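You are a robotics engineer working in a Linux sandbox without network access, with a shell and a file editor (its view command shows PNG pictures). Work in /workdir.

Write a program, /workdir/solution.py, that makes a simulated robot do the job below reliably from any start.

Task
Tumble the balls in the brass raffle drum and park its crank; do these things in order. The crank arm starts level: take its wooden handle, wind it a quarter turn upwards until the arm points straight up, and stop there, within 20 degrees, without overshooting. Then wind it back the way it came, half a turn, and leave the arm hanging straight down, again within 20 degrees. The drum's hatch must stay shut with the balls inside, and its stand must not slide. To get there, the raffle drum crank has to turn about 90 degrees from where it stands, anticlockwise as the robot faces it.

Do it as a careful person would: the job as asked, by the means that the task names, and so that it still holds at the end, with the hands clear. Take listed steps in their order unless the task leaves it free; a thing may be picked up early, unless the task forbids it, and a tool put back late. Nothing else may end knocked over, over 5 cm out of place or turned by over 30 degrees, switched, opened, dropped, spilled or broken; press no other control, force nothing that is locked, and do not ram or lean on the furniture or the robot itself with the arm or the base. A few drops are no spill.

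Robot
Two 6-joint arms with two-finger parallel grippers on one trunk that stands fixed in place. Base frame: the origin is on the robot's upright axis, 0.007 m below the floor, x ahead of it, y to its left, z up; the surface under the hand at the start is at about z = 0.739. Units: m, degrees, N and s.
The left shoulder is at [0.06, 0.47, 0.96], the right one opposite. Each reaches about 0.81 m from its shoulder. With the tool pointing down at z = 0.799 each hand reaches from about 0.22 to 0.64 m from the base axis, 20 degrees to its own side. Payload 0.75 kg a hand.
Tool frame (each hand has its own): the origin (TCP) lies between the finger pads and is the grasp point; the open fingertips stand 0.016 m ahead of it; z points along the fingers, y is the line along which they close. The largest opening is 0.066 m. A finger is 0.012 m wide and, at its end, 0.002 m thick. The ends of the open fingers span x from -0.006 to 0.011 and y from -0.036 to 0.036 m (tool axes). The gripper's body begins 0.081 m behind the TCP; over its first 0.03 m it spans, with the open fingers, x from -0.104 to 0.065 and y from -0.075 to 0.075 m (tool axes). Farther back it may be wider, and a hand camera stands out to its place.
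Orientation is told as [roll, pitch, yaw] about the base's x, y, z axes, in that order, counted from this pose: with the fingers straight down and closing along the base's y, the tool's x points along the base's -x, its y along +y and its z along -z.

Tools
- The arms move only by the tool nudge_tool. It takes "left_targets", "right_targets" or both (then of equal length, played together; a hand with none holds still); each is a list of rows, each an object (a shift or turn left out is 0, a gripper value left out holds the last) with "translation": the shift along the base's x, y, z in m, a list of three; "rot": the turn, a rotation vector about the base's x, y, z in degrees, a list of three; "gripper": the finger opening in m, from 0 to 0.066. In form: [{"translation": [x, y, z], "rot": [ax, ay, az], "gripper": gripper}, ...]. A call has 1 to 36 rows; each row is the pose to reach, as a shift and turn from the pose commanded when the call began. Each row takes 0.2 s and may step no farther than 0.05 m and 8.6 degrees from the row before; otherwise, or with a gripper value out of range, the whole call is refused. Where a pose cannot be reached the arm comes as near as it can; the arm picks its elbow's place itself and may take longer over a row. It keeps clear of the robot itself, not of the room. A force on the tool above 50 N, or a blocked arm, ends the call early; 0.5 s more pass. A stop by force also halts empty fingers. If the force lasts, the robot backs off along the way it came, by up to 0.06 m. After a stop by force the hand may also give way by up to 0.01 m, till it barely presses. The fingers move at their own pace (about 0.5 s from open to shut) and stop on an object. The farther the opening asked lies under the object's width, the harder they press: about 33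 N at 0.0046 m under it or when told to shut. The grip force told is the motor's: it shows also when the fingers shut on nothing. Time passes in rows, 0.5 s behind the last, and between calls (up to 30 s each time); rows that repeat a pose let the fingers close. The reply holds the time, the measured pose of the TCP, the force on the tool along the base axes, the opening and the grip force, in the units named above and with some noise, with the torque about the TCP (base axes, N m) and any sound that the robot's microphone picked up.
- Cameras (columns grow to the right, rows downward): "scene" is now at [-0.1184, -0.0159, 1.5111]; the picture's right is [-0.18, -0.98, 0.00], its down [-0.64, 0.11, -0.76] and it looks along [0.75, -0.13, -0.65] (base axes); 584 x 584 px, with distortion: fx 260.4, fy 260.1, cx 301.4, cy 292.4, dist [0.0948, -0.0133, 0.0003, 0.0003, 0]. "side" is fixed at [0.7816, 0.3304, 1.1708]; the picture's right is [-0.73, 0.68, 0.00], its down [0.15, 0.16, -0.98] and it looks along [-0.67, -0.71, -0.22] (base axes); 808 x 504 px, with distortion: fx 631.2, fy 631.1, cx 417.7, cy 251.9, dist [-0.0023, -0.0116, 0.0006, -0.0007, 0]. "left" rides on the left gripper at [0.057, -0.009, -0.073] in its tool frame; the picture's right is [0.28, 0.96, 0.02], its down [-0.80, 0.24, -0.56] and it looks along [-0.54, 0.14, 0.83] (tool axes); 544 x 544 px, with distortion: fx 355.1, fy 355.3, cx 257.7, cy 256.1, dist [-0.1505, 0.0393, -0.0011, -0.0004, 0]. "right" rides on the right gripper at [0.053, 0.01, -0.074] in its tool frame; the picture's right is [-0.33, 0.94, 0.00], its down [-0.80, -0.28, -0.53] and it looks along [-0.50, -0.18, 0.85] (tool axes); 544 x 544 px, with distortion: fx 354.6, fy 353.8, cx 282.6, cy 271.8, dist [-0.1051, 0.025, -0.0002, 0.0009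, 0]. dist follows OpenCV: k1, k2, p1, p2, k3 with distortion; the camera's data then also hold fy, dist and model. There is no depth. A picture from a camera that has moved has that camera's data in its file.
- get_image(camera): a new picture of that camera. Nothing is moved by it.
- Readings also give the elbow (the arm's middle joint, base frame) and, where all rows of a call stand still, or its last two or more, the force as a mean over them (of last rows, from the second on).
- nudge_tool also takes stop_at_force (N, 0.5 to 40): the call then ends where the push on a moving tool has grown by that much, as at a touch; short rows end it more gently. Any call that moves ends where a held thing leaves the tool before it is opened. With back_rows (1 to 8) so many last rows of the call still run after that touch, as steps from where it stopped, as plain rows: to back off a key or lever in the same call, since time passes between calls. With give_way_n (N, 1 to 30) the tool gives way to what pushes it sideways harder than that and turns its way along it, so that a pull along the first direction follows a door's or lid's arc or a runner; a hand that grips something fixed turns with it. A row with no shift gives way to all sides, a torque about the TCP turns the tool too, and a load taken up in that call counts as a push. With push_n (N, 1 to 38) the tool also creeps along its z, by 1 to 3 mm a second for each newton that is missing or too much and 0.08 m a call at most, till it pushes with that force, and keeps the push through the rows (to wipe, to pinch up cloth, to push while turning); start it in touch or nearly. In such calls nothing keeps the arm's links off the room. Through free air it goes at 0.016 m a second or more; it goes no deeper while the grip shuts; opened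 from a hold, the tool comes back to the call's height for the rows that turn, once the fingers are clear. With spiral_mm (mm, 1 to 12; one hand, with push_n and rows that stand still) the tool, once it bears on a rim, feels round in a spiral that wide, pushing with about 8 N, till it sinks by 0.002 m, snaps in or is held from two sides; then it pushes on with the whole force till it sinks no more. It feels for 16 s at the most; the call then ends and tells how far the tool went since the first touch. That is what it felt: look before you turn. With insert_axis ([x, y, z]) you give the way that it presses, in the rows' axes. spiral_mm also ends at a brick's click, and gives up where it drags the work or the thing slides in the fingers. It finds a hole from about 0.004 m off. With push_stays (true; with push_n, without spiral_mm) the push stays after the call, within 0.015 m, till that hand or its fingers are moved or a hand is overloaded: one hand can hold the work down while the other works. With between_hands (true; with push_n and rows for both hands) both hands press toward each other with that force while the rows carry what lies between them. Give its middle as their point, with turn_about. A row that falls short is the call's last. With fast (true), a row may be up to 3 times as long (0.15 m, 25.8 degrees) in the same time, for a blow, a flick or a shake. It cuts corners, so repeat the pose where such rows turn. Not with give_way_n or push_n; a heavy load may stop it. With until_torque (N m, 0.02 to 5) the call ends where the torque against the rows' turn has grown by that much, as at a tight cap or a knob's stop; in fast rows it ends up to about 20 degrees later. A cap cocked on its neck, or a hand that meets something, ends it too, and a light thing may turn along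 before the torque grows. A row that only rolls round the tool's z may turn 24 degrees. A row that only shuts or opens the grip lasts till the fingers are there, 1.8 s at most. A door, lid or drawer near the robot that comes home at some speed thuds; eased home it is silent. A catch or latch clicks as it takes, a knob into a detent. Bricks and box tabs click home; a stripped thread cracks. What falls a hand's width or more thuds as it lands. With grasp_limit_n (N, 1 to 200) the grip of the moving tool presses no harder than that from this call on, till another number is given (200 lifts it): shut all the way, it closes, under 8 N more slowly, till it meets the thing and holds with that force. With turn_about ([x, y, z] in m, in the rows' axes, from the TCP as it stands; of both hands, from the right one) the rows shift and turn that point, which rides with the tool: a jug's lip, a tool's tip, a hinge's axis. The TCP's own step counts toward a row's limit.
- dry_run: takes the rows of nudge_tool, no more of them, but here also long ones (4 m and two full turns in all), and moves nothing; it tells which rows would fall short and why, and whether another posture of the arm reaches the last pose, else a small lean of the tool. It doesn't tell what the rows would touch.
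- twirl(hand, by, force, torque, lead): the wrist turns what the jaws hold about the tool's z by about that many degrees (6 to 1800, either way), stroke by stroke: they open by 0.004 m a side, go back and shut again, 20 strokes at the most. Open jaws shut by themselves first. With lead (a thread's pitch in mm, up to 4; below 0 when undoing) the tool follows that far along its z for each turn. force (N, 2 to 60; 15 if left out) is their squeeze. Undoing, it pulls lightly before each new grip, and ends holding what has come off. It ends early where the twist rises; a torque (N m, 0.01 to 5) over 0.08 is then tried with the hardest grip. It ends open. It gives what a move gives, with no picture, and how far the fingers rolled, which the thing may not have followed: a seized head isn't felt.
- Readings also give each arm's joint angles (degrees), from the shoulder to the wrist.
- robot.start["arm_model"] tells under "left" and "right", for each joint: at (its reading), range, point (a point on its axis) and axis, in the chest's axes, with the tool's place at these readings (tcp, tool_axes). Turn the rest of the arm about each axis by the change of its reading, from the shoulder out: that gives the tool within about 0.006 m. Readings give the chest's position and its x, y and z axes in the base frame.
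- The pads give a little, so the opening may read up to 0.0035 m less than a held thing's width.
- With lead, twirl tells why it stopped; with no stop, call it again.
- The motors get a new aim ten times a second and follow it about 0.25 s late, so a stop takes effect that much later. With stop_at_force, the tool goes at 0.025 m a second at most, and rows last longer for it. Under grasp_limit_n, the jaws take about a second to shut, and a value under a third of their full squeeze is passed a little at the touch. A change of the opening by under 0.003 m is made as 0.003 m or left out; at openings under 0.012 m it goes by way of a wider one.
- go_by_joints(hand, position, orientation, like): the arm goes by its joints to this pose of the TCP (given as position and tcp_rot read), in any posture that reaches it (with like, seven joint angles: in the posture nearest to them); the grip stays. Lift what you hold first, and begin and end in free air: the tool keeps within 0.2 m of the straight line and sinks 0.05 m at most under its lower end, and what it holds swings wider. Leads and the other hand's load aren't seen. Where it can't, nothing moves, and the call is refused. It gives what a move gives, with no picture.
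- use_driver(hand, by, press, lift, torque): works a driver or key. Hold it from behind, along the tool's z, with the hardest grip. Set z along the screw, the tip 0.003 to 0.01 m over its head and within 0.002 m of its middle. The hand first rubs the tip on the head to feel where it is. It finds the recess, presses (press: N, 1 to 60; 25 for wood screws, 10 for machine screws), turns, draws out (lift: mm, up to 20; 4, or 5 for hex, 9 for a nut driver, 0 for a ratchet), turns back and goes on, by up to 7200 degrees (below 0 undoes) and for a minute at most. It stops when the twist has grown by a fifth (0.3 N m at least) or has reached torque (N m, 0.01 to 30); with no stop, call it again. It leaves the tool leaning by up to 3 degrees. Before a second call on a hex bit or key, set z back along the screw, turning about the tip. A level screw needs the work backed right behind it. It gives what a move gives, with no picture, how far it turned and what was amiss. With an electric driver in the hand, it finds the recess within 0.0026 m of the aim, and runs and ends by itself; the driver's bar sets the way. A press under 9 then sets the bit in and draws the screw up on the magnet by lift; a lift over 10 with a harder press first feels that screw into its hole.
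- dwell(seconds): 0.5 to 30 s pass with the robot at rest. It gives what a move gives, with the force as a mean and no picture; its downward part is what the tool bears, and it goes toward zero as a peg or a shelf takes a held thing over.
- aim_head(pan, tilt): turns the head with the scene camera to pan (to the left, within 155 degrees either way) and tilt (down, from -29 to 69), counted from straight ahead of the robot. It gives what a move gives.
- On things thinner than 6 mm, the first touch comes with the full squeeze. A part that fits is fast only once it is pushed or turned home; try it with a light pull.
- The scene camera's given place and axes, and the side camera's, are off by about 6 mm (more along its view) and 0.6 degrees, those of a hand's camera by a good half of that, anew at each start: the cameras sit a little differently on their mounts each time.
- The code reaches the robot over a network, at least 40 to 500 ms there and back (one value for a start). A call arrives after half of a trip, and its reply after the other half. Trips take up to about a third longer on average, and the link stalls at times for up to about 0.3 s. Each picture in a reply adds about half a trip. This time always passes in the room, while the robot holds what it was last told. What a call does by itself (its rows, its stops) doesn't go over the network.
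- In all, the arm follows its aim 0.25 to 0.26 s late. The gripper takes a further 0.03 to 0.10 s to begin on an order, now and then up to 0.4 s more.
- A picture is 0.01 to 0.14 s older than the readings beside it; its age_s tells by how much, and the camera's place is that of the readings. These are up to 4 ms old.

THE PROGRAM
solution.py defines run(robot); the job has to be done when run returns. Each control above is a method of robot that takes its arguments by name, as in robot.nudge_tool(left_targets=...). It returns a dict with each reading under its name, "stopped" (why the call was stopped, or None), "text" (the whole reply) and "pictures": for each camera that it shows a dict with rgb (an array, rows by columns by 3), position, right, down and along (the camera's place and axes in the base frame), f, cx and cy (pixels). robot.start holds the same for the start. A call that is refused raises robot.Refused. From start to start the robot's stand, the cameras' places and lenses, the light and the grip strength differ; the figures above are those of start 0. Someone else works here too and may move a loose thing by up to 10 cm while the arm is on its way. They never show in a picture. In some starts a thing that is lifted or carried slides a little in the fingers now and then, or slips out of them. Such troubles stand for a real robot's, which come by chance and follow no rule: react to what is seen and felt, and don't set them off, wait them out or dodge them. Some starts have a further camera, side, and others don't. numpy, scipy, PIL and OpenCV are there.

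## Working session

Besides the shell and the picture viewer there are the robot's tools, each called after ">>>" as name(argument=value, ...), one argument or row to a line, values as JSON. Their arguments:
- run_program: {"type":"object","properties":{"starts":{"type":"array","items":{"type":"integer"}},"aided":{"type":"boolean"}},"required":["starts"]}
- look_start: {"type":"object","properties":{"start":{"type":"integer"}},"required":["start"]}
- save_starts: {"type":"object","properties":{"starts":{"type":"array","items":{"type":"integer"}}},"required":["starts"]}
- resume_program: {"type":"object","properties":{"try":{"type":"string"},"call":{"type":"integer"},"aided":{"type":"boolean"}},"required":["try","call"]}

Start 0 reads:
t: 0.0
left_position: [0.2864, 0.0477, 1.0946]
left_tcp_rot: [0.7, 0.3, -0.1]
left_ft_force: [-0.5, 0.4, -1.0]
left_torque: [-0.05, -0.07, -0.01]
left_width: 0.0659
left_gripper_force: 0.0
left_joint angles: [61.8, 29.6, 0.0, 40.3, 0.0, 110.9, 61.7]
left_elbow: [0.1548, 0.2939, 1.1908]
right_position: [0.4314, -0.3917, 1.0732]
right_tcp_rot: [-0.1, 0.8, 0.0]
right_ft_force: [0.2, 0.2, -0.4]
right_torque: [-0.01, -0.08, 0.0]
right_width: 0.0659
right_gripper_force: 0.0
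right_joint angles: [11.9, 4.6, 0.0, 81.9, 0.0, 94.4, 11.8]
right_elbow: [0.1411, -0.453, 1.254]
chest position: [0.0, -0.0001, 0.9598]
chest axes: [[1.0, -0.0001, 0.0], [0.0001, 1.0, 0.0], [0.0, 0.0, 1.0]]
head pan, tilt: [-10.2, 40.4]
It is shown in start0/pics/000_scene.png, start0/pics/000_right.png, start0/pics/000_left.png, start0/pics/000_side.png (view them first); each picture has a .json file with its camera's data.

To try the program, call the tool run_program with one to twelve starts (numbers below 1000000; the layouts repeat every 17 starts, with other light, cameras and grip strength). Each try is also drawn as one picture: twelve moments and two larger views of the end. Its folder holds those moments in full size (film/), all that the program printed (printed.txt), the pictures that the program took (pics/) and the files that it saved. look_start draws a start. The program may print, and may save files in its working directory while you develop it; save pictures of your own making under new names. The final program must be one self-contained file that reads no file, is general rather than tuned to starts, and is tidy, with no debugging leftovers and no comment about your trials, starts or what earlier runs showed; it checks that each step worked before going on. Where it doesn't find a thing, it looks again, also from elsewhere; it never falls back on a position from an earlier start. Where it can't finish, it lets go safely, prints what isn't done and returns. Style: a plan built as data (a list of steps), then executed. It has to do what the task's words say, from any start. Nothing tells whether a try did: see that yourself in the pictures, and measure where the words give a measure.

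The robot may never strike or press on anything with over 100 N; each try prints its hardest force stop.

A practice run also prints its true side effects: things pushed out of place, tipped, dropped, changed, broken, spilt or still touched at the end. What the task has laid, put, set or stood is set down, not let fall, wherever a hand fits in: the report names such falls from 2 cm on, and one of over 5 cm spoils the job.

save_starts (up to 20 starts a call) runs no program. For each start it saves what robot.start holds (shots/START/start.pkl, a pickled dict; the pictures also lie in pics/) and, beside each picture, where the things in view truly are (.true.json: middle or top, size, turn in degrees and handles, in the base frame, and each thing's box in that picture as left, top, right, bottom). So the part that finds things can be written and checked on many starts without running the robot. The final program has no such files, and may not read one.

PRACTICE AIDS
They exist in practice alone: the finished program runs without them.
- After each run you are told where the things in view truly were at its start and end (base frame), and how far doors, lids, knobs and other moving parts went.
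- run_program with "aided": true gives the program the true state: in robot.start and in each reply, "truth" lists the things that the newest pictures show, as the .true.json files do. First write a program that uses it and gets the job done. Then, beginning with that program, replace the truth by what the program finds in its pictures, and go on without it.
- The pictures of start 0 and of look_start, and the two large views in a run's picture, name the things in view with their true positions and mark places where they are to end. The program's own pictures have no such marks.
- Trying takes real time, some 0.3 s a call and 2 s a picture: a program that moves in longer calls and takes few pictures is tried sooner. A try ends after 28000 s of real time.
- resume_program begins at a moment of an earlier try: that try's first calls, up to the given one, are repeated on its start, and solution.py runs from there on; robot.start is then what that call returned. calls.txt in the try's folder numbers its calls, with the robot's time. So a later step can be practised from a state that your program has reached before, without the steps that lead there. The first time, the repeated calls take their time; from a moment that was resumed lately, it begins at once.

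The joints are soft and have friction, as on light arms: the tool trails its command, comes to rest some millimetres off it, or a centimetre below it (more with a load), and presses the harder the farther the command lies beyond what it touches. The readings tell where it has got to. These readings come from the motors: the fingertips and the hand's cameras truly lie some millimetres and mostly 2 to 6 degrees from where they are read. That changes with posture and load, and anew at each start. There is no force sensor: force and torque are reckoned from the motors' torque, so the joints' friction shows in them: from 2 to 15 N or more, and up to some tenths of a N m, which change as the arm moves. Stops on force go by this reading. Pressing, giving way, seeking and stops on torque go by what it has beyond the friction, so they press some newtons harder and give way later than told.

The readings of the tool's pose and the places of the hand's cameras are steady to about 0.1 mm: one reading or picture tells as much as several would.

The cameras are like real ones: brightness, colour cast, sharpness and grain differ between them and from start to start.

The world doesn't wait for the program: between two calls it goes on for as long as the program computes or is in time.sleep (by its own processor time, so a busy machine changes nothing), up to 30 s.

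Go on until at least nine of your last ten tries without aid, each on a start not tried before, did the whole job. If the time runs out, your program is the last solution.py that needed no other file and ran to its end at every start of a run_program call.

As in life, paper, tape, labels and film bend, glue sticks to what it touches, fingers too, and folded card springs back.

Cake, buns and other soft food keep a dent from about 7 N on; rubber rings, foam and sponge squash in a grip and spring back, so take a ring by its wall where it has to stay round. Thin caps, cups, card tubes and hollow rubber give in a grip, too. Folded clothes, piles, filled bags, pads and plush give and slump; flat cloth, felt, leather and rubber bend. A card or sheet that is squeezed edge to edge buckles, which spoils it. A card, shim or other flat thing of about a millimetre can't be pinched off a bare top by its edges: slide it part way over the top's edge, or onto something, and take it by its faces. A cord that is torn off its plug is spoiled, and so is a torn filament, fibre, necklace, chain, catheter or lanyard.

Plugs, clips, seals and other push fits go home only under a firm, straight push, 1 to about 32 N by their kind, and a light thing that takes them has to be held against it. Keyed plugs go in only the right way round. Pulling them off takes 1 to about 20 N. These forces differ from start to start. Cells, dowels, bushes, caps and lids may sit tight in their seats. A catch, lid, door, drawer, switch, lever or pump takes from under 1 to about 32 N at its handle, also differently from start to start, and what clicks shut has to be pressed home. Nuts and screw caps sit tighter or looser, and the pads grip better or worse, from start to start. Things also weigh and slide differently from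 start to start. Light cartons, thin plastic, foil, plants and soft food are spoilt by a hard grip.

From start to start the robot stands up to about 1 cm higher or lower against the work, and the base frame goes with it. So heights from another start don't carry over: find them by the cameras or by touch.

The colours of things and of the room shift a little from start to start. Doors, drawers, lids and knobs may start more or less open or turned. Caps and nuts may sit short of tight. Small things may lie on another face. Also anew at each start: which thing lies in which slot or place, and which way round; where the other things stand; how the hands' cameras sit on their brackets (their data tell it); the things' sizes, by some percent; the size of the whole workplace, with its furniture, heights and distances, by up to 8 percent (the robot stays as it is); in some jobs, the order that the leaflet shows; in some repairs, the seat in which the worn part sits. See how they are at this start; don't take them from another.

```bash
cd /workdir; ls -laR . | head -50; cat start0/pics/*.json
```

```text
.:
total 16
drwxr-xr-x  4 agent agent 4096 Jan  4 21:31 .
drwxr-xr-x 22 root  root  4096 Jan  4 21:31 ..
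drwxr-xr-x  2 agent agent 4096 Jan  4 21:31 pics
drwxr-xr-x  3 agent agent 4096 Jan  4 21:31 start0

./pics:
total 8
drwxr-xr-x 2 agent agent 4096 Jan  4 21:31 .
drwxr-xr-x 4 agent agent 4096 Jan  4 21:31 ..

./start0:
total 12
drwxr-xr-x 3 agent agent 4096 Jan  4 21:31 .
drwxr-xr-x 4 agent agent 4096 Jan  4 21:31 ..
drwxr-xr-x 2 agent agent 4096 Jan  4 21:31 pics

./start0/pics:
total 1836
drwxr-xr-x 2 agent agent   4096 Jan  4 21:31 .
drwxr-xr-x 3 agent agent   4096 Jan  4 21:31 ..
-rw-r--r-- 1 agent agent    278 Jan  1  1970 000_left.json
-rw-r--r-- 1 agent agent 422540 Jan  1  1970 000_left.png
-rw-r--r-- 1 agent agent    278 Jan  1  1970 000_right.json
-rw-r--r-- 1 agent agent 369039 Jan  1  1970 000_right.png
-rw-r--r-- 1 agent agent    277 Jan  1  1970 000_scene.json
-rw-r--r-- 1 agent agent 461672 Jan  1  1970 000_scene.png
-rw-r--r-- 1 agent agent    277 Jan  1  1970 000_side.json
-rw-r--r-- 1 agent agent 590710 Jan  1  1970 000_side.png
{"position": [0.2293, 0.0381, 1.167], "right": [-0.2749, 0.9615, -0.0061], "down": [0.7992, 0.2321, 0.5545], "along": [0.5345, 0.1476, -0.8322], "f": 355.1, "cx": 257.7, "cy": 256.1, "fy": 355.3, "dist": [-0.1505, 0.0393, -0.0011, -0.0004, 0], "model": "radial", "age_s": 0.023}{"position": [0.3798, -0.3821, 1.1475], "right": [0.3311, 0.9435, -0.0076], "down": [0.8077, -0.2793, 0.5193], "along": [0.4879, -0.178, -0.8545], "f": 354.6, "cx": 282.6, "cy": 271.8, "fy": 353.8, "dist": [-0.1051, 0.025, -0.0002, 0.0009, 0], "model": "radial", "age_s": 0.029}{"position": [-0.1184, -0.0159, 1.5111], "right": [-0.1771, -0.9842, 0.0], "down": [-0.6385, 0.1149, -0.761], "along": [0.749, -0.1348, -0.6487], "f": 260.4, "cx": 301.4, "cy": 292.4, "fy": 260.1, "dist": [0.0948, -0.0133, 0.0003, 0.0003, 0], "model": "radial", "age_s": 0.043}{"position":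 [0.7816, 0.3304, 1.1708], "right": [-0.7303, 0.6832, 0.0], "down": [0.1506, 0.161, -0.9754], "along": [-0.6664, -0.7123, -0.2205], "f": 631.2, "cx": 417.7, "cy": 251.9, "fy": 631.1, "dist": [-0.0023, -0.0116, 0.0006, -0.0007, 0], "model": "radial", "age_s": 0.117}
```

View /workdir/start0/pics/000_scene.png

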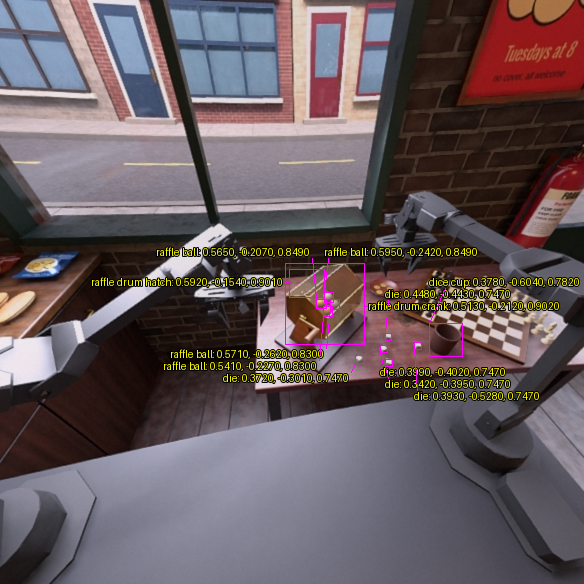

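View /workdir/start0/pics/000_right.png

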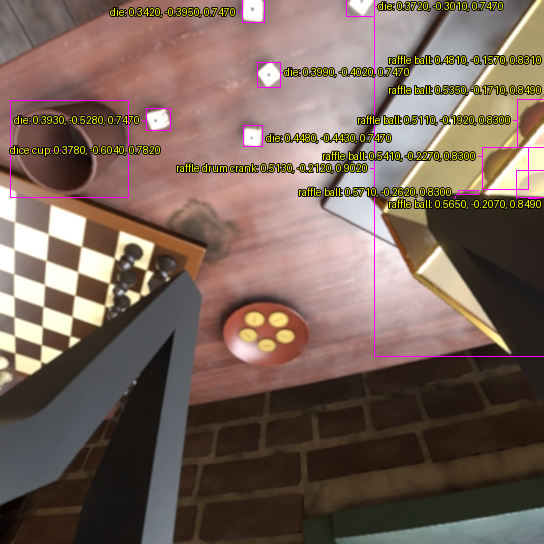

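View /workdir/start0/pics/000_left.png

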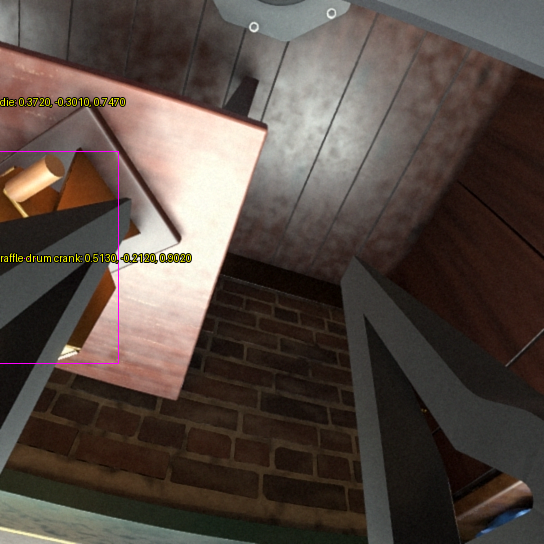

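View /workdir/start0/pics/000_side.png

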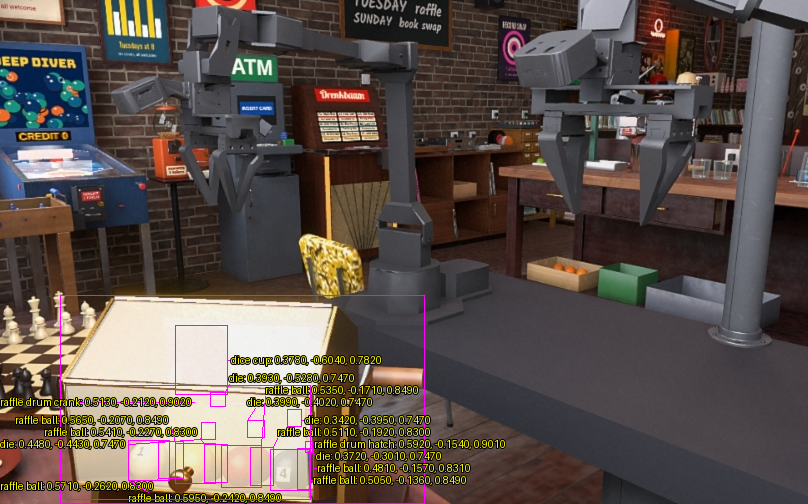

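>>> save_starts(
  starts=[0,1,2,3,4,5,6,7,8,9,10,11,12,13,14,15,16],
)

```text
shots/0: start.pkl, pics/000_scene.true.json, pics/000_right.true.json, pics/000_left.true.json, pics/000_side.true.json
shots/1: start.pkl, pics/000_scene.true.json, pics/000_right.true.json, pics/000_left.true.json, pics/000_side.true.json
shots/2: start.pkl, pics/000_scene.true.json, pics/000_right.true.json, pics/000_left.true.json, pics/000_side.true.json
shots/3: start.pkl, pics/000_scene.true.json, pics/000_right.true.json, pics/000_left.true.json, pics/000_side.true.json
shots/4: start.pkl, pics/000_scene.true.json, pics/000_right.true.json, pics/000_left.true.json, pics/000_side.true.json
shots/5: start.pkl, pics/000_scene.true.json, pics/000_right.true.json, pics/000_left.true.json, pics/000_side.true.json
shots/6: start.pkl, pics/000_scene.true.json, pics/000_right.true.json, pics/000_left.true.json, pics/000_side.true.json
shots/7: start.pkl, pics/000_scene.true.json, pics/000_right.true.json, pics/000_left.true.json, pics/000_side.true.json
shots/8: start.pkl, pics/000_scene.true.json, pics/000_right.true.json, pics/000_left.true.json, pics/000_side.true.json
shots/9: start.pkl, pics/000_scene.true.json, pics/000_right.true.json, pics/000_left.true.json, pics/000_side.true.json
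shots/10: start.pkl, pics/000_scene.true.json, pics/000_right.true.json, pics/000_left.true.json, pics/000_side.true.json
shots/11: start.pkl, pics/000_scene.true.json, pics/000_right.true.json, pics/000_left.true.json, pics/000_side.true.json
shots/12: start.pkl, pics/000_scene.true.json, pics/000_right.true.json, pics/000_left.true.json, pics/000_side.true.json
shots/13: start.pkl, pics/000_scene.true.json, pics/000_right.true.json, pics/000_left.true.json, pics/000_side.true.json
shots/14: start.pkl, pics/000_scene.true.json, pics/000_right.true.json, pics/000_left.true.json, pics/000_side.true.json
shots/15: start.pkl, pics/000_scene.true.json, pics/000_right.true.json, pics/000_left.true.json, pics/000_side.true.json
shots/16: start.pkl, pics/000_scene.true.json, pics/000_right.true.json, pics/000_left.true.json, pics/000_side.true.json
```

```bash
cd /workdir; ls shots/0 shots/0/pics; cat shots/0/pics/000_scene.true.json; python3 -c "
import pickle
d=pickle.load(open('shots/0/start.pkl','rb'))
for k,v in d.items():
    if k!='pictures': print(k,':',v)
for k,v in d['pictures'].items(): print(k,{a:b for a,b in v.items() if a!='rgb'})
"; nproc; free -g; python3 -c "import cv2,scipy,numpy;print(cv2.__version__,scipy.__version__,numpy.__version__)"; pip list 2>/dev/null
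```

```text
shots/0:
pics
start.pkl

shots/0/pics:
000_left.json
000_left.png
000_left.true.json
000_right.json
000_right.png
000_right.true.json
000_scene.json
000_scene.png
000_scene.true.json
000_side.json
000_side.png
000_side.true.json
{"time_s": 0.0, "things": [{"name": "raffle drum crank", "centre": [0.513, -0.212, 0.902], "handles": [[0.373, -0.13, 0.902]], "moves": "turns", "axis": [-0.64, 0.76, 0.0], "pivot": [0.526, -0.21, 0.902], "now": 89.8, "shut_open": [0.0, 360.0], "box": [285, 263, 364, 344]}, {"name": "raffle ball", "centre": [0.571, -0.262, 0.83], "size": [0.037, 0.037, 0.037], "yaw": 130.0, "tilt": 152, "foot_top_z": [0.806, 0.855], "box": [330, 299, 339, 309]}, {"name": "raffle ball", "centre": [0.541, -0.227, 0.83], "size": [0.037, 0.037, 0.037], "yaw": 130.0, "tilt": 153, "foot_top_z": [0.806, 0.855], "box": [323, 306, 332, 316]}, {"name": "raffle ball", "centre": [0.595, -0.242, 0.849], "size": [0.037, 0.037, 0.037], "yaw": 130.0, "tilt": 37, "foot_top_z": [0.823, 0.875], "box": [324, 292, 333, 302]}, {"name": "raffle ball", "centre": [0.565, -0.207, 0.849], "size": [0.037, 0.037, 0.037], "yaw": 130.0, "tilt": 90, "foot_top_z": [0.831, 0.867], "box": [316, 299, 326, 308]}, {"name": "raffle ball", "centre": [0.511, -0.192, 0.83], "size": [0.037, 0.037, 0.037], "yaw": 130.0, "tilt": 149, "foot_top_z": [0.805, 0.856]}, {"name": "die", "centre": [0.399, -0.402, 0.747], "size": [0.017, 0.017, 0.017], "yaw": 105.0, "tilt": 0, "foot_top_z": [0.739, 0.756], "box": [380, 345, 387, 352]}, {"name": "raffle ball", "centre": [0.535, -0.171, 0.849], "size": [0.037, 0.037, 0.037], "yaw": 130.0, "tilt": 30, "foot_top_z": [0.824, 0.874]}, {"name": "die", "centre": [0.448, -0.443, 0.747], "size": [0.017, 0.017, 0.017], "yaw": 61.0, "tilt": 0, "foot_top_z": [0.739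, 0.756], "box": [385, 333, 391, 340]}, {"name": "raffle drum hatch", "centre": [0.592, -0.154, 0.901], "handles": [[0.604, -0.143, 0.876]], "moves": "turns", "axis": [0.64, -0.76, 0.0], "pivot": [0.592, -0.154, 0.95], "now": 0.0, "shut_open": [0.0, 115.0], "box": [289, 269, 324, 297]}, {"name": "die", "centre": [0.342, -0.395, 0.747], "size": [0.017, 0.017, 0.017], "yaw": 152.0, "tilt": 0, "foot_top_z": [0.739, 0.756], "box": [385, 359, 392, 366]}, {"name": "raffle ball", "centre": [0.481, -0.157, 0.831], "size": [0.037, 0.037, 0.037], "yaw": 130.0, "tilt": 173, "foot_top_z": [0.81, 0.851]}, {"name": "die", "centre": [0.372, -0.301, 0.747], "size": [0.017, 0.017, 0.017], "yaw": -145.0, "tilt": 0, "foot_top_z": [0.739, 0.756], "box": [355, 355, 363, 363]}, {"name": "raffle ball", "centre": [0.505, -0.136, 0.849], "size": [0.037, 0.037, 0.037], "yaw": 130.0, "tilt": 72, "foot_top_z": [0.826, 0.872]}, {"name": "die", "centre": [0.393, -0.528, 0.747], "size": [0.017, 0.017, 0.017], "yaw": 80.0, "tilt": 0, "foot_top_z": [0.739, 0.756], "box": [414, 342, 421, 349]}, {"name": "dice cup", "centre": [0.378, -0.604, 0.782], "size": [0.08, 0.08, 0.088], "yaw": 55.0, "tilt": 0, "foot_top_z": [0.739, 0.826], "box": [429, 323, 462, 356]}]}stopped : None
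text : t: 0.0
left_position: [0.2864, 0.0477, 1.0946]
left_tcp_rot: [0.7, 0.3, -0.1]
left_ft_force: [-0.5, 0.4, -1.0]
left_torque: [-0.05, -0.07, -0.01]
left_width: 0.0659
left_gripper_force: 0.0
left_joint angles: [61.8, 29.6, 0.0, 40.3, 0.0, 110.9, 61.7]
left_elbow: [0.1548, 0.2939, 1.1908]
right_position: [0.4314, -0.3917, 1.0732]
right_tcp_rot: [-0.1, 0.8, 0.0]
right_ft_force: [0.2, 0.2, -0.4]
right_torque: [-0.01, -0.08, 0.0]
right_width: 0.0659
right_gripper_force: 0.0
right_joint angles: [11.9, 4.6, 0.0, 81.9, 0.0, 94.4, 11.8]
right_elbow: [0.1411, -0.453, 1.254]
chest position: [0.0, -0.0001, 0.9598]
chest axes: [[1.0, -0.0001, 0.0], [0.0001, 1.0, 0.0], [0.0, 0.0, 1.0]]
head pan, tilt: [-10.2, 40.4]
t : 0.0
left_position : [0.2864, 0.0477, 1.0946]
left_tcp_rot : [0.7, 0.3, -0.1]
left_ft_force : [-0.5, 0.4, -1.0]
left_torque : [-0.05, -0.07, -0.01]
left_width : 0.0659
left_gripper_force : 0.0
left_joint angles : [61.8, 29.6, 0.0, 40.3, 0.0, 110.9, 61.7]
left_elbow : [0.1548, 0.2939, 1.1908]
right_position : [0.4314, -0.3917, 1.0732]
right_tcp_rot : [-0.1, 0.8, 0.0]
right_ft_force : [0.2, 0.2, -0.4]
right_torque : [-0.01, -0.08, 0.0]
right_width : 0.0659
right_gripper_force : 0.0
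right_joint angles : [11.9, 4.6, 0.0, 81.9, 0.0, 94.4, 11.8]
right_elbow : [0.1411, -0.453, 1.254]
chest position : [0.0, -0.0001, 0.9598]
chest axes : [[1.0, -0.0001, 0.0], [0.0001, 1.0, 0.0], [0.0, 0.0, 1.0]]
head pan, tilt : [-10.2, 40.4]
arm_model : {'left': {'at': [61.79, 29.64, 0.0, 40.27, 0.0, 110.88, 61.67], 'range': [[-175.0, 175.0], [-104.0, 70.0], [0.0, 0.0], [2.0, 178.0], [-175.0, 175.0], [-105.0, 126.0], [-175.0, 175.0]], 'point': [[0.06, 0.47, -0.048], [0.06, 0.47, 0.0], [0.06, 0.47, 0.0], [0.1546, 0.2936, 0.2313], [0.2434, 0.1281, 0.3], [0.2878, 0.0454, 0.3343], [0.2871, 0.0466, 0.2296]], 'axis': [[0.0, 0.0, -1.0], [0.8812, 0.4727, 0.0], [0.0, 0.0, 0.0], [0.8812, 0.4727, 0.0], [-0.4439, 0.8276, -0.3435], [0.8812, 0.4727, 0.0], [0.0065, -0.0122, 0.9999]], 'slides': [False, False, False, False, False, False, False], 'tcp': [0.2865, 0.0478, 0.1346], 'tool_axes': [[-1.0, 0.0013, 0.0058], [0.0014, 0.9999, 0.0122], [-0.0057, 0.0122, -0.9999]]}, 'right': {'at': [11.89, 4.56, 0.0, 81.87, 0.04, 94.39, 11.81], 'range': [[-175.0, 175.0], [-104.0, 70.0], [0.0, 0.0], [2.0, 178.0], [-175.0, 175.0], [-105.0, 126.0], [-175.0, 175.0]], 'point': [[0.06, -0.47, -0.0481], [0.06, -0.47, 0.0], [0.06, -0.47, 0.0], [0.1414, -0.4529, 0.2943], [0.3368, -0.4117, 0.3068], [0.4344, -0.3912, 0.313], [0.4329, -0.3914, 0.2083]], 'axis': [[0.0, 0.0, 1.0], [-0.206, 0.9786, 0.0], [0.0, 0.0, 0.0], [-0.206, 0.9786, 0.0], [0.9767, 0.2056, 0.0623], [-0.2061, 0.9785, 0.0008], [-0.0141, -0.0022, -0.9999]], 'slides': [False, False, False, False, False, False, False], 'tcp': [0.4317, -0.3916, 0.1133], 'tool_axes': [[-0.9999, -0.0006, 0.0133], [-0.0006, 1.0, -0.0022], [-0.0133, -0.0022, -0.9999]]}}
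scene {'position': array([-0.1184, -0.0159,  1.5111]), 'right': array([-0.1771, -0.9842,  0.    ]), 'down': array([-0.6385,  0.1149, -0.761 ]), 'along': array([ 0.749 , -0.1348, -0.6487]), 'f': 260.4, 'cx': 301.4, 'cy': 292.4, 'fy': 260.1, 'dist': array([ 0.0948, -0.0133,  0.0003,  0.0003,  0.    ]), 'model': 'radial', 'age_s': 0.043}
right {'position': array([ 0.3798, -0.3821,  1.1475]), 'right': array([ 0.3311,  0.9435, -0.0076]), 'down': array([ 0.8077, -0.2793,  0.5193]), 'along': array([ 0.4879, -0.178 , -0.8545]), 'f': 354.6, 'cx': 282.6, 'cy': 271.8, 'fy': 353.8, 'dist': array([-0.1051,  0.025 , -0.0002,  0.0009,  0.    ]), 'model': 'radial', 'age_s': 0.029}
left {'position': array([0.2293, 0.0381, 1.167 ]), 'right': array([-0.2749,  0.9615, -0.0061]), 'down': array([0.7992, 0.2321, 0.5545]), 'along': array([ 0.5345,  0.1476, -0.8322]), 'f': 355.1, 'cx': 257.7, 'cy': 256.1, 'fy': 355.3, 'dist': array([-0.1505,  0.0393, -0.0011, -0.0004,  0.    ]), 'model': 'radial', 'age_s': 0.023}
side {'position': array([0.7816, 0.3304, 1.1708]), 'right': array([-0.7303,  0.6832,  0.    ]), 'down': array([ 0.1506,  0.161 , -0.9754]), 'along': array([-0.6664, -0.7123, -0.2205]), 'f': 631.2, 'cx': 417.7, 'cy': 251.9, 'fy': 631.1, 'dist': array([-0.0023, -0.0116,  0.0006, -0.0007,  0.    ]), 'model': 'radial', 'age_s': 0.117}
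2
               total        used        free      shared  buff/cache   available
Mem:               3           0           3           0           0           3
Swap:              0           0           0
4.12.0 1.16.1 2.3.5
```

```bash
cd /workdir; cat > summ.py <<'E'
import pickle,json,glob,numpy as np,sys,os
for s in sorted(int(x) for x in os.listdir('shots')):
    d=pickle.load(open(f'shots/{s}/start.pkl','rb'))
    T={}
    for f in glob.glob(f'shots/{s}/pics/*.true.json'):
        for t in json.load(open(f))['things']: T[t['name']]=t
    c=T['raffle drum crank']
    a=np.array(c['axis']);a/=np.linalg.norm(a);p=np.array(c['pivot']);h=np.array(c['handles'][0])
    lat=np.cross([0,0,1],a)
    print(s,'piv',p,'ax %.0f'%np.degrees(np.arctan2(-a[1],-a[0])),'h',h,'along %.3f lat %.3f up %.3f'%((h-p)@a,(h-p)@lat,(h-p)[2]),c['now'],d['head pan, tilt'],d['left_position'],d['right_position'],list(d['pictures']), T.get('die',{}).get('foot_top_z'))
E
python3 summ.py
python3 -c "
from PIL import Image
import pickle
W=Image.new('RGB',(584*3,584*3))
for k in range(2):
  W=Image.new('RGB',(584*3,584*3))
  for i in range(9):
    s=k*9+i
    if s>16: break
    d=pickle.load(open(f'shots/{s}/start.pkl','rb'))
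    W.paste(Image.fromarray(d['pictures']['scene']['rgb']),(i%3*584,i//3*584))
  W.save(f'pics/m{k}.png')
"
```

```text
0 piv [ 0.526 -0.21   0.902] ax -50 h [ 0.373 -0.13   0.902] along 0.160 lat 0.066 up 0.000 89.8 [-10.2, 40.4] [0.2864, 0.0477, 1.0946] [0.4314, -0.3917, 1.0732] ['scene', 'right', 'left', 'side'] [0.739, 0.756]
1 piv [ 0.647 -0.104  0.952] ax -55 h [ 0.494 -0.004  0.951] along 0.169 lat 0.069 up -0.001 89.8 [-0.9, 51.9] [0.2586, 0.1325, 1.1274] [0.2617, -0.1251, 1.1272] ['scene', 'right', 'left', 'side'] [0.777, 0.798]
2 piv [ 0.473 -0.159  0.869] ax -80 h [ 0.385 -0.018  0.869] along 0.154 lat 0.063 up 0.000 89.8 [-1.7, 48.7] [0.2648, 0.119, 1.0766] [0.3333, -0.1201, 1.0374] ['scene', 'right', 'left', 'side'] [0.711, 0.729]
3 piv [ 0.571 -0.171  0.869] ax -47 h [ 0.419 -0.101  0.868] along 0.155 lat 0.064 up -0.001 89.8 [-5.4, 54.8] [0.3504, 0.0529, 1.0365] [0.3331, -0.2533, 1.0863] ['scene', 'right', 'left', 'side'] [0.709, 0.727]
4 piv [ 0.58  -0.105  0.991] ax -55 h [ 0.42  -0.001  0.991] along 0.177 lat 0.072 up 0.000 89.8 [-7.0, 47.1] [0.27, 0.108, 1.1696] [0.2744, -0.0958, 1.1697] ['scene', 'right', 'left', 'side'] [0.81, 0.83]
5 piv [0.719 0.22  0.986] ax -52 h [0.554 0.314 0.985] along 0.175 lat 0.073 up -0.001 89.7 [28.6, 41.0] [0.2556, 0.3316, 1.1945] [0.3, -0.4699, 1.157] ['scene', 'right', 'left', 'side'] None
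6 piv [0.611 0.18  0.992] ax -84 h [0.522 0.346 0.992] along 0.174 lat 0.072 up 0.000 89.8 [11.8, 35.1] [0.3052, 0.3925, 1.1713] [0.3, -0.4702, 1.1574] ['scene', 'right', 'left', 'side'] None
7 piv [ 0.591 -0.134  0.904] ax -35 h [ 0.422 -0.095  0.904] along 0.160 lat 0.066 up 0.000 89.8 [-17.5, 54.6] [0.2829, 0.0655, 1.0751] [0.3039, -0.1829, 1.0766] ['scene', 'right', 'left', 'side'] [0.739, 0.757]
8 piv [ 0.627 -0.075  0.868] ax -87 h [0.554 0.076 0.868] along 0.155 lat 0.064 up 0.000 89.8 [-11.4, 49.7] [0.3185, 0.156, 1.0381] [0.3569, -0.6797, 1.0244] ['scene', 'right', 'left', 'side'] [0.708, 0.727]
9 piv [0.685 0.288 1.   ] ax -54 h [0.521 0.387 1.   ] along 0.177 lat 0.073 up 0.000 89.8 [13.8, 33.1] [0.2595, 0.3276, 1.1805] [0.3002, -0.4693, 1.1581] ['scene', 'right', 'left', 'side'] None
10 piv [ 0.676 -0.103  0.968] ax -40 h [ 0.501 -0.047  0.968] along 0.170 lat 0.070 up 0.000 89.8 [-2.8, 48.9] [0.2669, 0.1149, 1.1451] [0.269, -0.1088, 1.1439] ['scene', 'right', 'left', 'side'] [0.793, 0.811]
11 piv [ 0.667 -0.038  0.983] ax -99 h [0.622 0.147 0.982] along 0.176 lat 0.072 up -0.001 89.8 [5.3, 42.1] [0.308, 0.1764, 1.1611] [0.3001, -0.4705, 1.1568] ['scene', 'right', 'left', 'side'] [0.802, 0.823]
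12 piv [ 0.626 -0.181  0.958] ax -83 h [ 0.535 -0.019  0.958] along 0.172 lat 0.069 up 0.000 89.8 [-10.8, 45.0] [0.2797, 0.0787, 1.1347] [0.2524, -0.6575, 1.1291] ['scene', 'right', 'left', 'side'] [0.781, 0.8]
13 piv [0.667 0.41  0.978] ax -99 h [0.624 0.593 0.977] along 0.174 lat 0.072 up -0.001 89.7 [14.0, 44.1] [0.27, 0.3968, 1.1571] [0.3003, -0.4702, 1.1577] ['scene', 'right', 'left', 'side'] None
14 piv [0.55  0.342 0.874] ax -54 h [0.405 0.429 0.874] along 0.156 lat 0.065 up 0.000 89.9 [20.6, 47.5] [0.3481, 0.4131, 1.0828] [0.3951, -0.4696, 1.0362] ['scene', 'right', 'left', 'side'] None
15 piv [ 0.682 -0.062  0.909] ax -68 h [0.56  0.06  0.909] along 0.159 lat 0.066 up 0.000 89.8 [-4.5, 34.7] [0.3102, 0.1724, 1.0807] [0.2699, -0.1047, 1.0802] ['scene', 'right', 'left', 'side'] [0.745, 0.762]
16 piv [ 0.67  -0.034  0.885] ax -87 h [0.596 0.121 0.884] along 0.159 lat 0.065 up -0.001 89.8 [8.5, 52.0] [0.2788, 0.2189, 1.1456] [0.2801, -0.0754, 1.0541] ['scene', 'right', 'left', 'side'] [0.721, 0.738]
```

View /workdir/pics/m0.png

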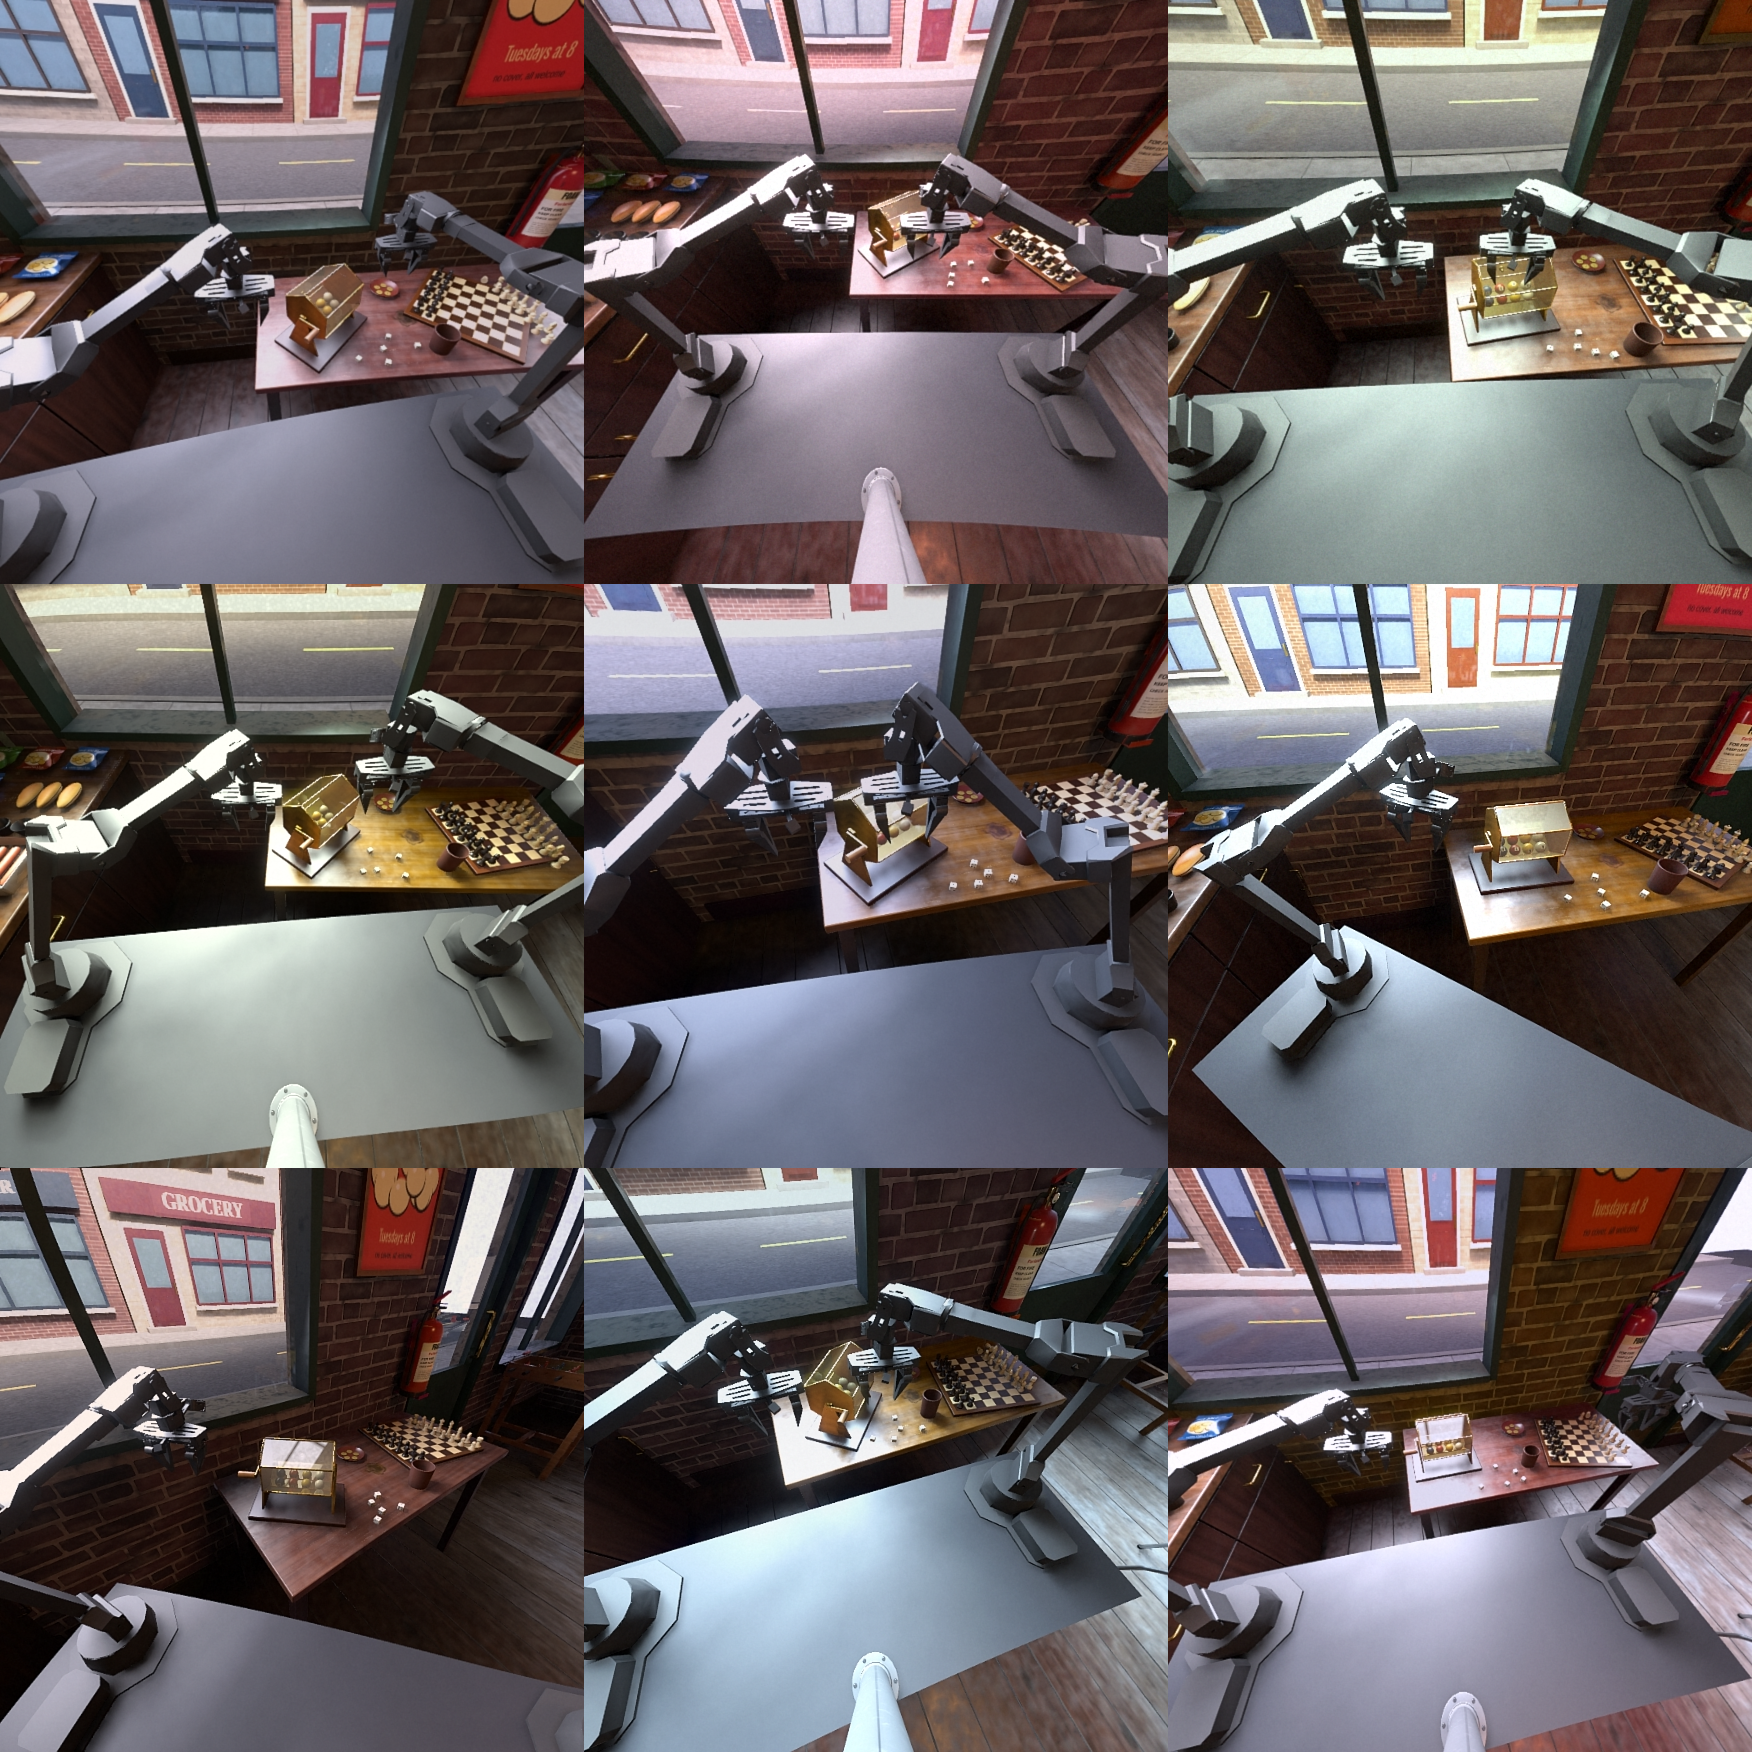

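View /workdir/pics/m1.png

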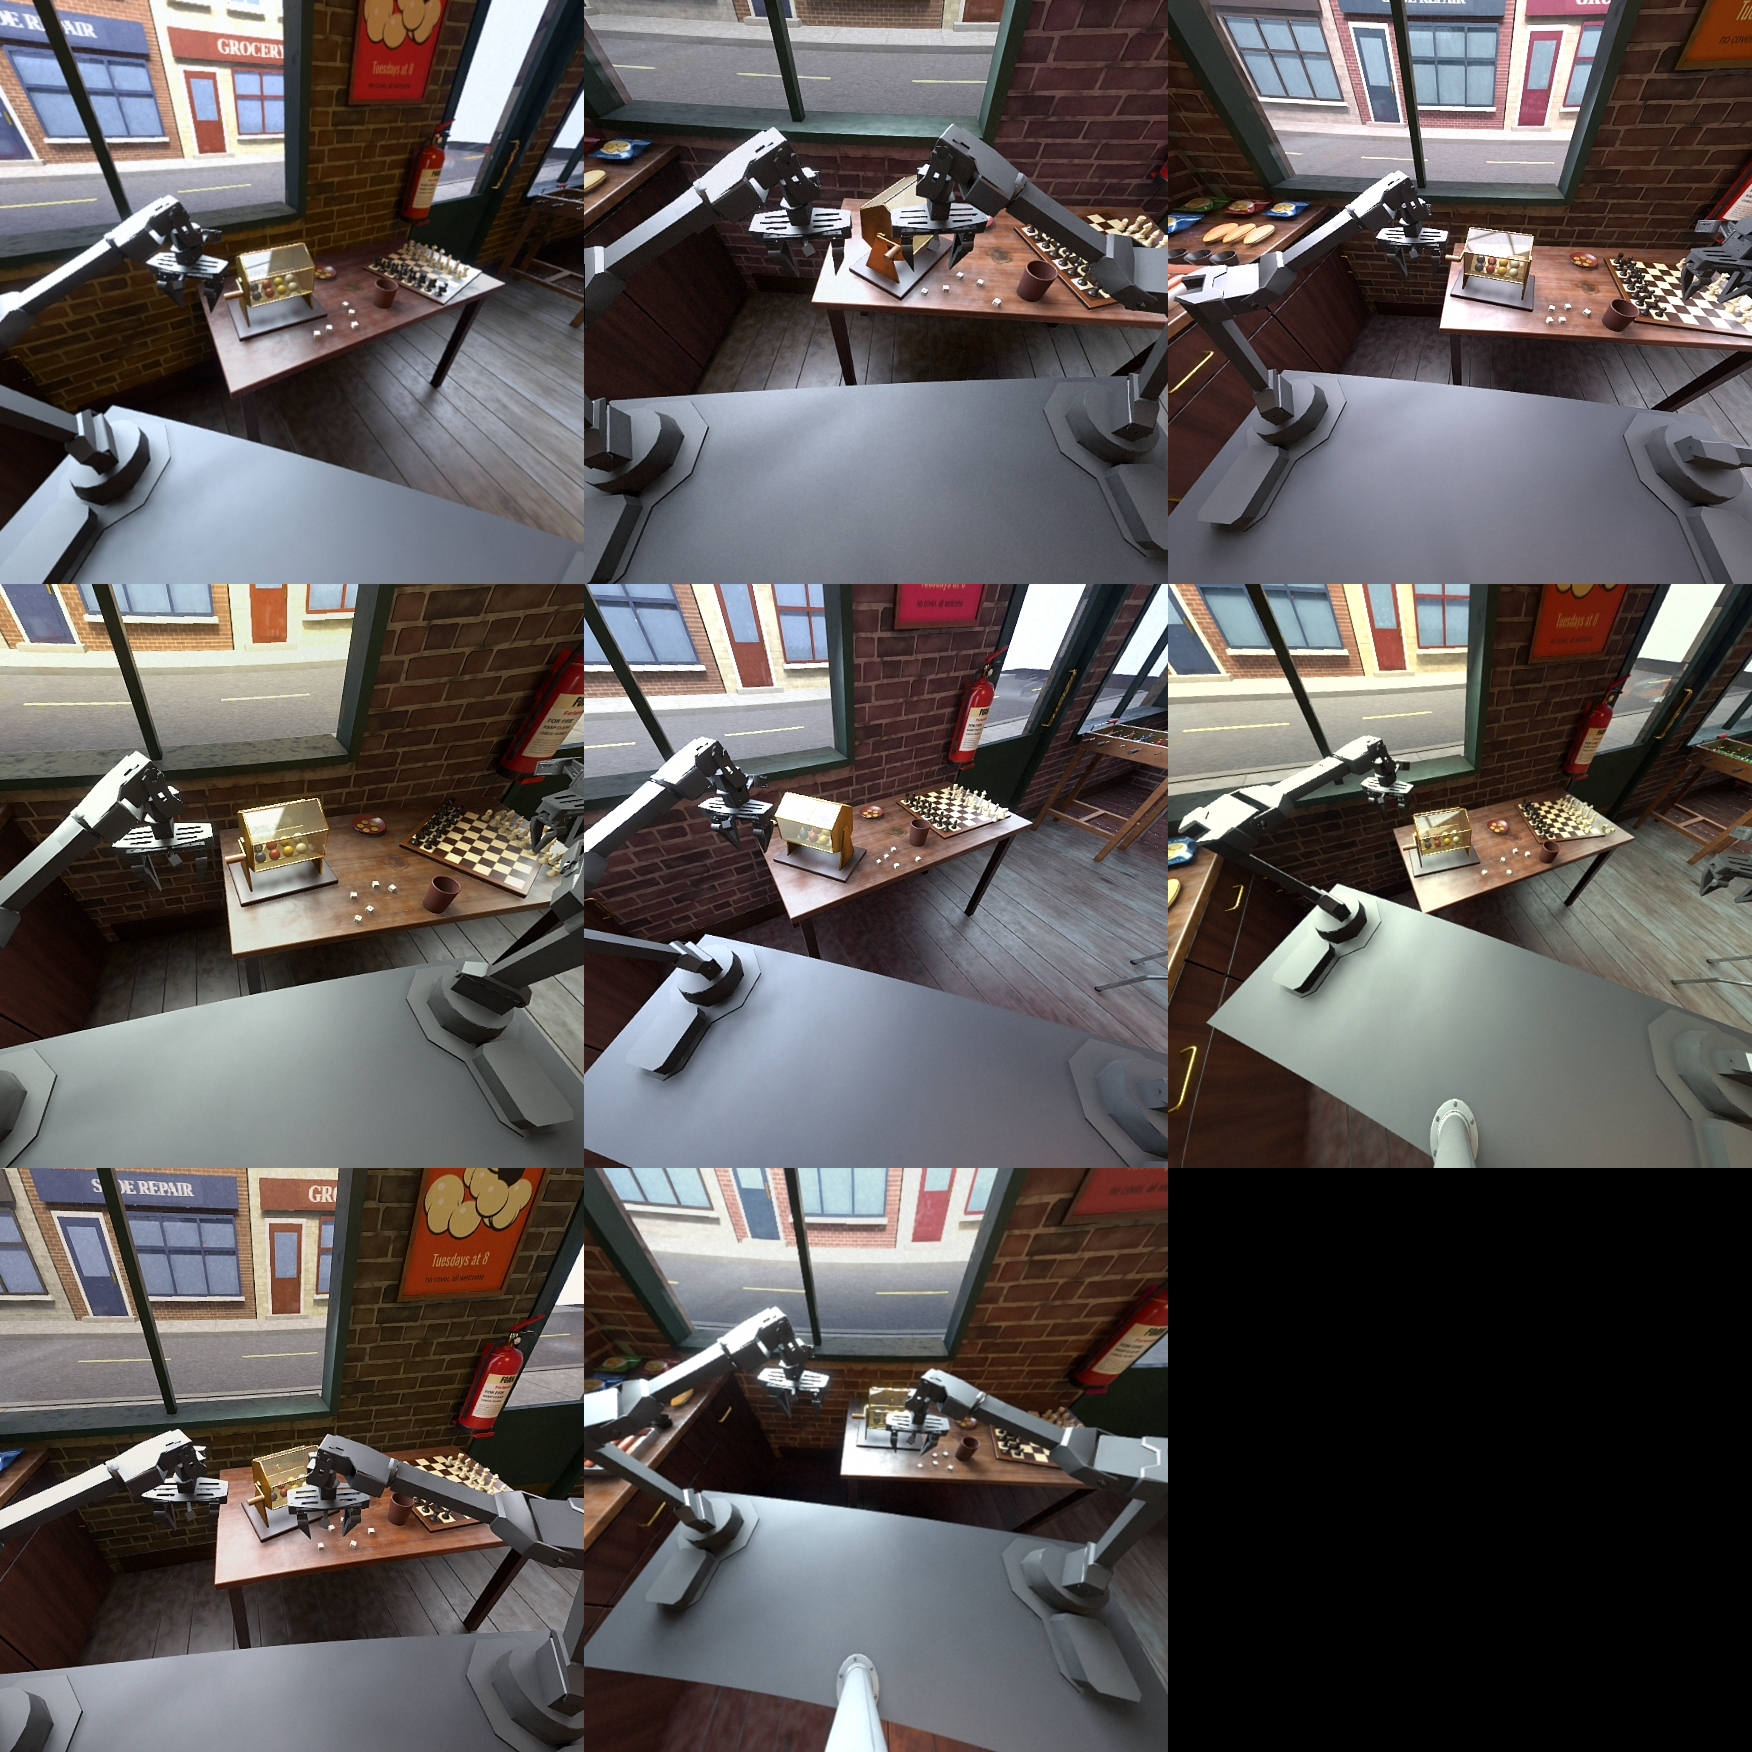

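```bash
cd /workdir; python3 -c "
from PIL import Image
import pickle
W=Image.new('RGB',(606*3,378*4))
for i in range(12):
    d=pickle.load(open(f'shots/{i+1}/start.pkl','rb'))
    im=Image.fromarray(d['pictures']['side']['rgb']); im.thumbnail((606,378))
    W.paste(im,(i%3*606,i//3*378))
W.save(f'pics/m0.png')
for i in range(17):
    d=pickle.load(open(f'shots/{i}/start.pkl','rb'))
    print(i,[(k,v['rgb'].shape[:2],v['f'],v.get('model'),v['position']) for k,v in d['pictures'].items() if k in ('scene','left')])
"
```

```text
0 [('scene', (584, 584), 260.4, 'radial', array([-0.1184, -0.0159,  1.5111])), ('left', (544, 544), 355.1, 'radial', array([0.2293, 0.0381, 1.167 ]))]
1 [('scene', (584, 584), 209.5, 'radial', array([-1.2550e-01, -1.2000e-03,  1.4916e+00])), ('left', (544, 544), 381.1, 'radial', array([0.2089, 0.1127, 1.196 ]))]
2 [('scene', (584, 584), 280.7, 'radial', array([-0.125 , -0.0025,  1.4995])), ('left', (544, 544), 291.0, 'radial', array([0.214 , 0.1029, 1.1477]))]
3 [('scene', (584, 584), 258.6, 'radial', array([-0.1317, -0.0071,  1.491 ])), ('left', (544, 544), 348.4, 'radial', array([0.3006, 0.0337, 1.1089]))]
4 [('scene', (584, 584), 291.2, 'radial', array([-0.1241, -0.0102,  1.5018])), ('left', (544, 544), 360.7, 'radial', array([0.2167, 0.0934, 1.2408]))]
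5 [('scene', (584, 584), 268.8, 'radial', array([-0.129 ,  0.0425,  1.511 ])), ('left', (544, 544), 333.2, 'radial', array([0.2055, 0.3237, 1.2655]))]
6 [('scene', (584, 584), 254.0, 'radial', array([-0.1162,  0.019 ,  1.5203])), ('left', (544, 544), 387.3, 'radial', array([0.2539, 0.3805, 1.2395]))]
7 [('scene', (584, 584), 244.9, 'radial', array([-0.1347, -0.0229,  1.4913])), ('left', (544, 544), 307.9, 'radial', array([0.2283, 0.0567, 1.1486]))]
8 [('scene', (584, 584), 217.4, 'radial', array([-0.1275, -0.016 ,  1.4981])), ('left', (544, 544), 346.8, 'radial', array([0.269 , 0.1477, 1.1117]))]
9 [('scene', (584, 584), 256.8, 'radial', array([-0.1158,  0.0224,  1.5236])), ('left', (544, 544), 374.2, 'radial', array([0.2129, 0.315 , 1.2487]))]
10 [('scene', (584, 584), 289.8, 'radial', array([-0.1252, -0.004 ,  1.4992])), ('left', (544, 544), 298.1, 'radial', array([0.2191, 0.0999, 1.214 ]))]
11 [('scene', (584, 584), 222.3, 'radial', array([-0.1195,  0.0081,  1.5093])), ('left', (544, 544), 327.3, 'radial', array([0.2524, 0.1664, 1.233 ]))]
12 [('scene', (584, 584), 288.8, 'radial', array([-0.1211, -0.0165,  1.5028])), ('left', (544, 544), 323.2, 'radial', array([0.2301, 0.0587, 1.2069]))]
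13 [('scene', (584, 584), 242.0, 'radial', array([-0.1233,  0.0209,  1.5062])), ('left', (544, 544), 323.7, 'radial', array([0.2235, 0.3816, 1.227 ]))]
14 [('scene', (584, 584), 215.8, 'radial', array([-0.1291,  0.0292,  1.5011])), ('left', (544, 544), 356.9, 'radial', array([0.3018, 0.4014, 1.1534]))]
15 [('scene', (584, 584), 278.9, 'radial', array([-0.1142, -0.0072,  1.521 ])), ('left', (544, 544), 320.0, 'radial', array([0.2547, 0.1602, 1.1536]))]
16 [('scene', (584, 584), 210.2, 'radial', array([-0.1292,  0.0116,  1.4948])), ('left', (544, 544), 314.4, 'radial', array([0.2237, 0.2087, 1.2141]))]
```

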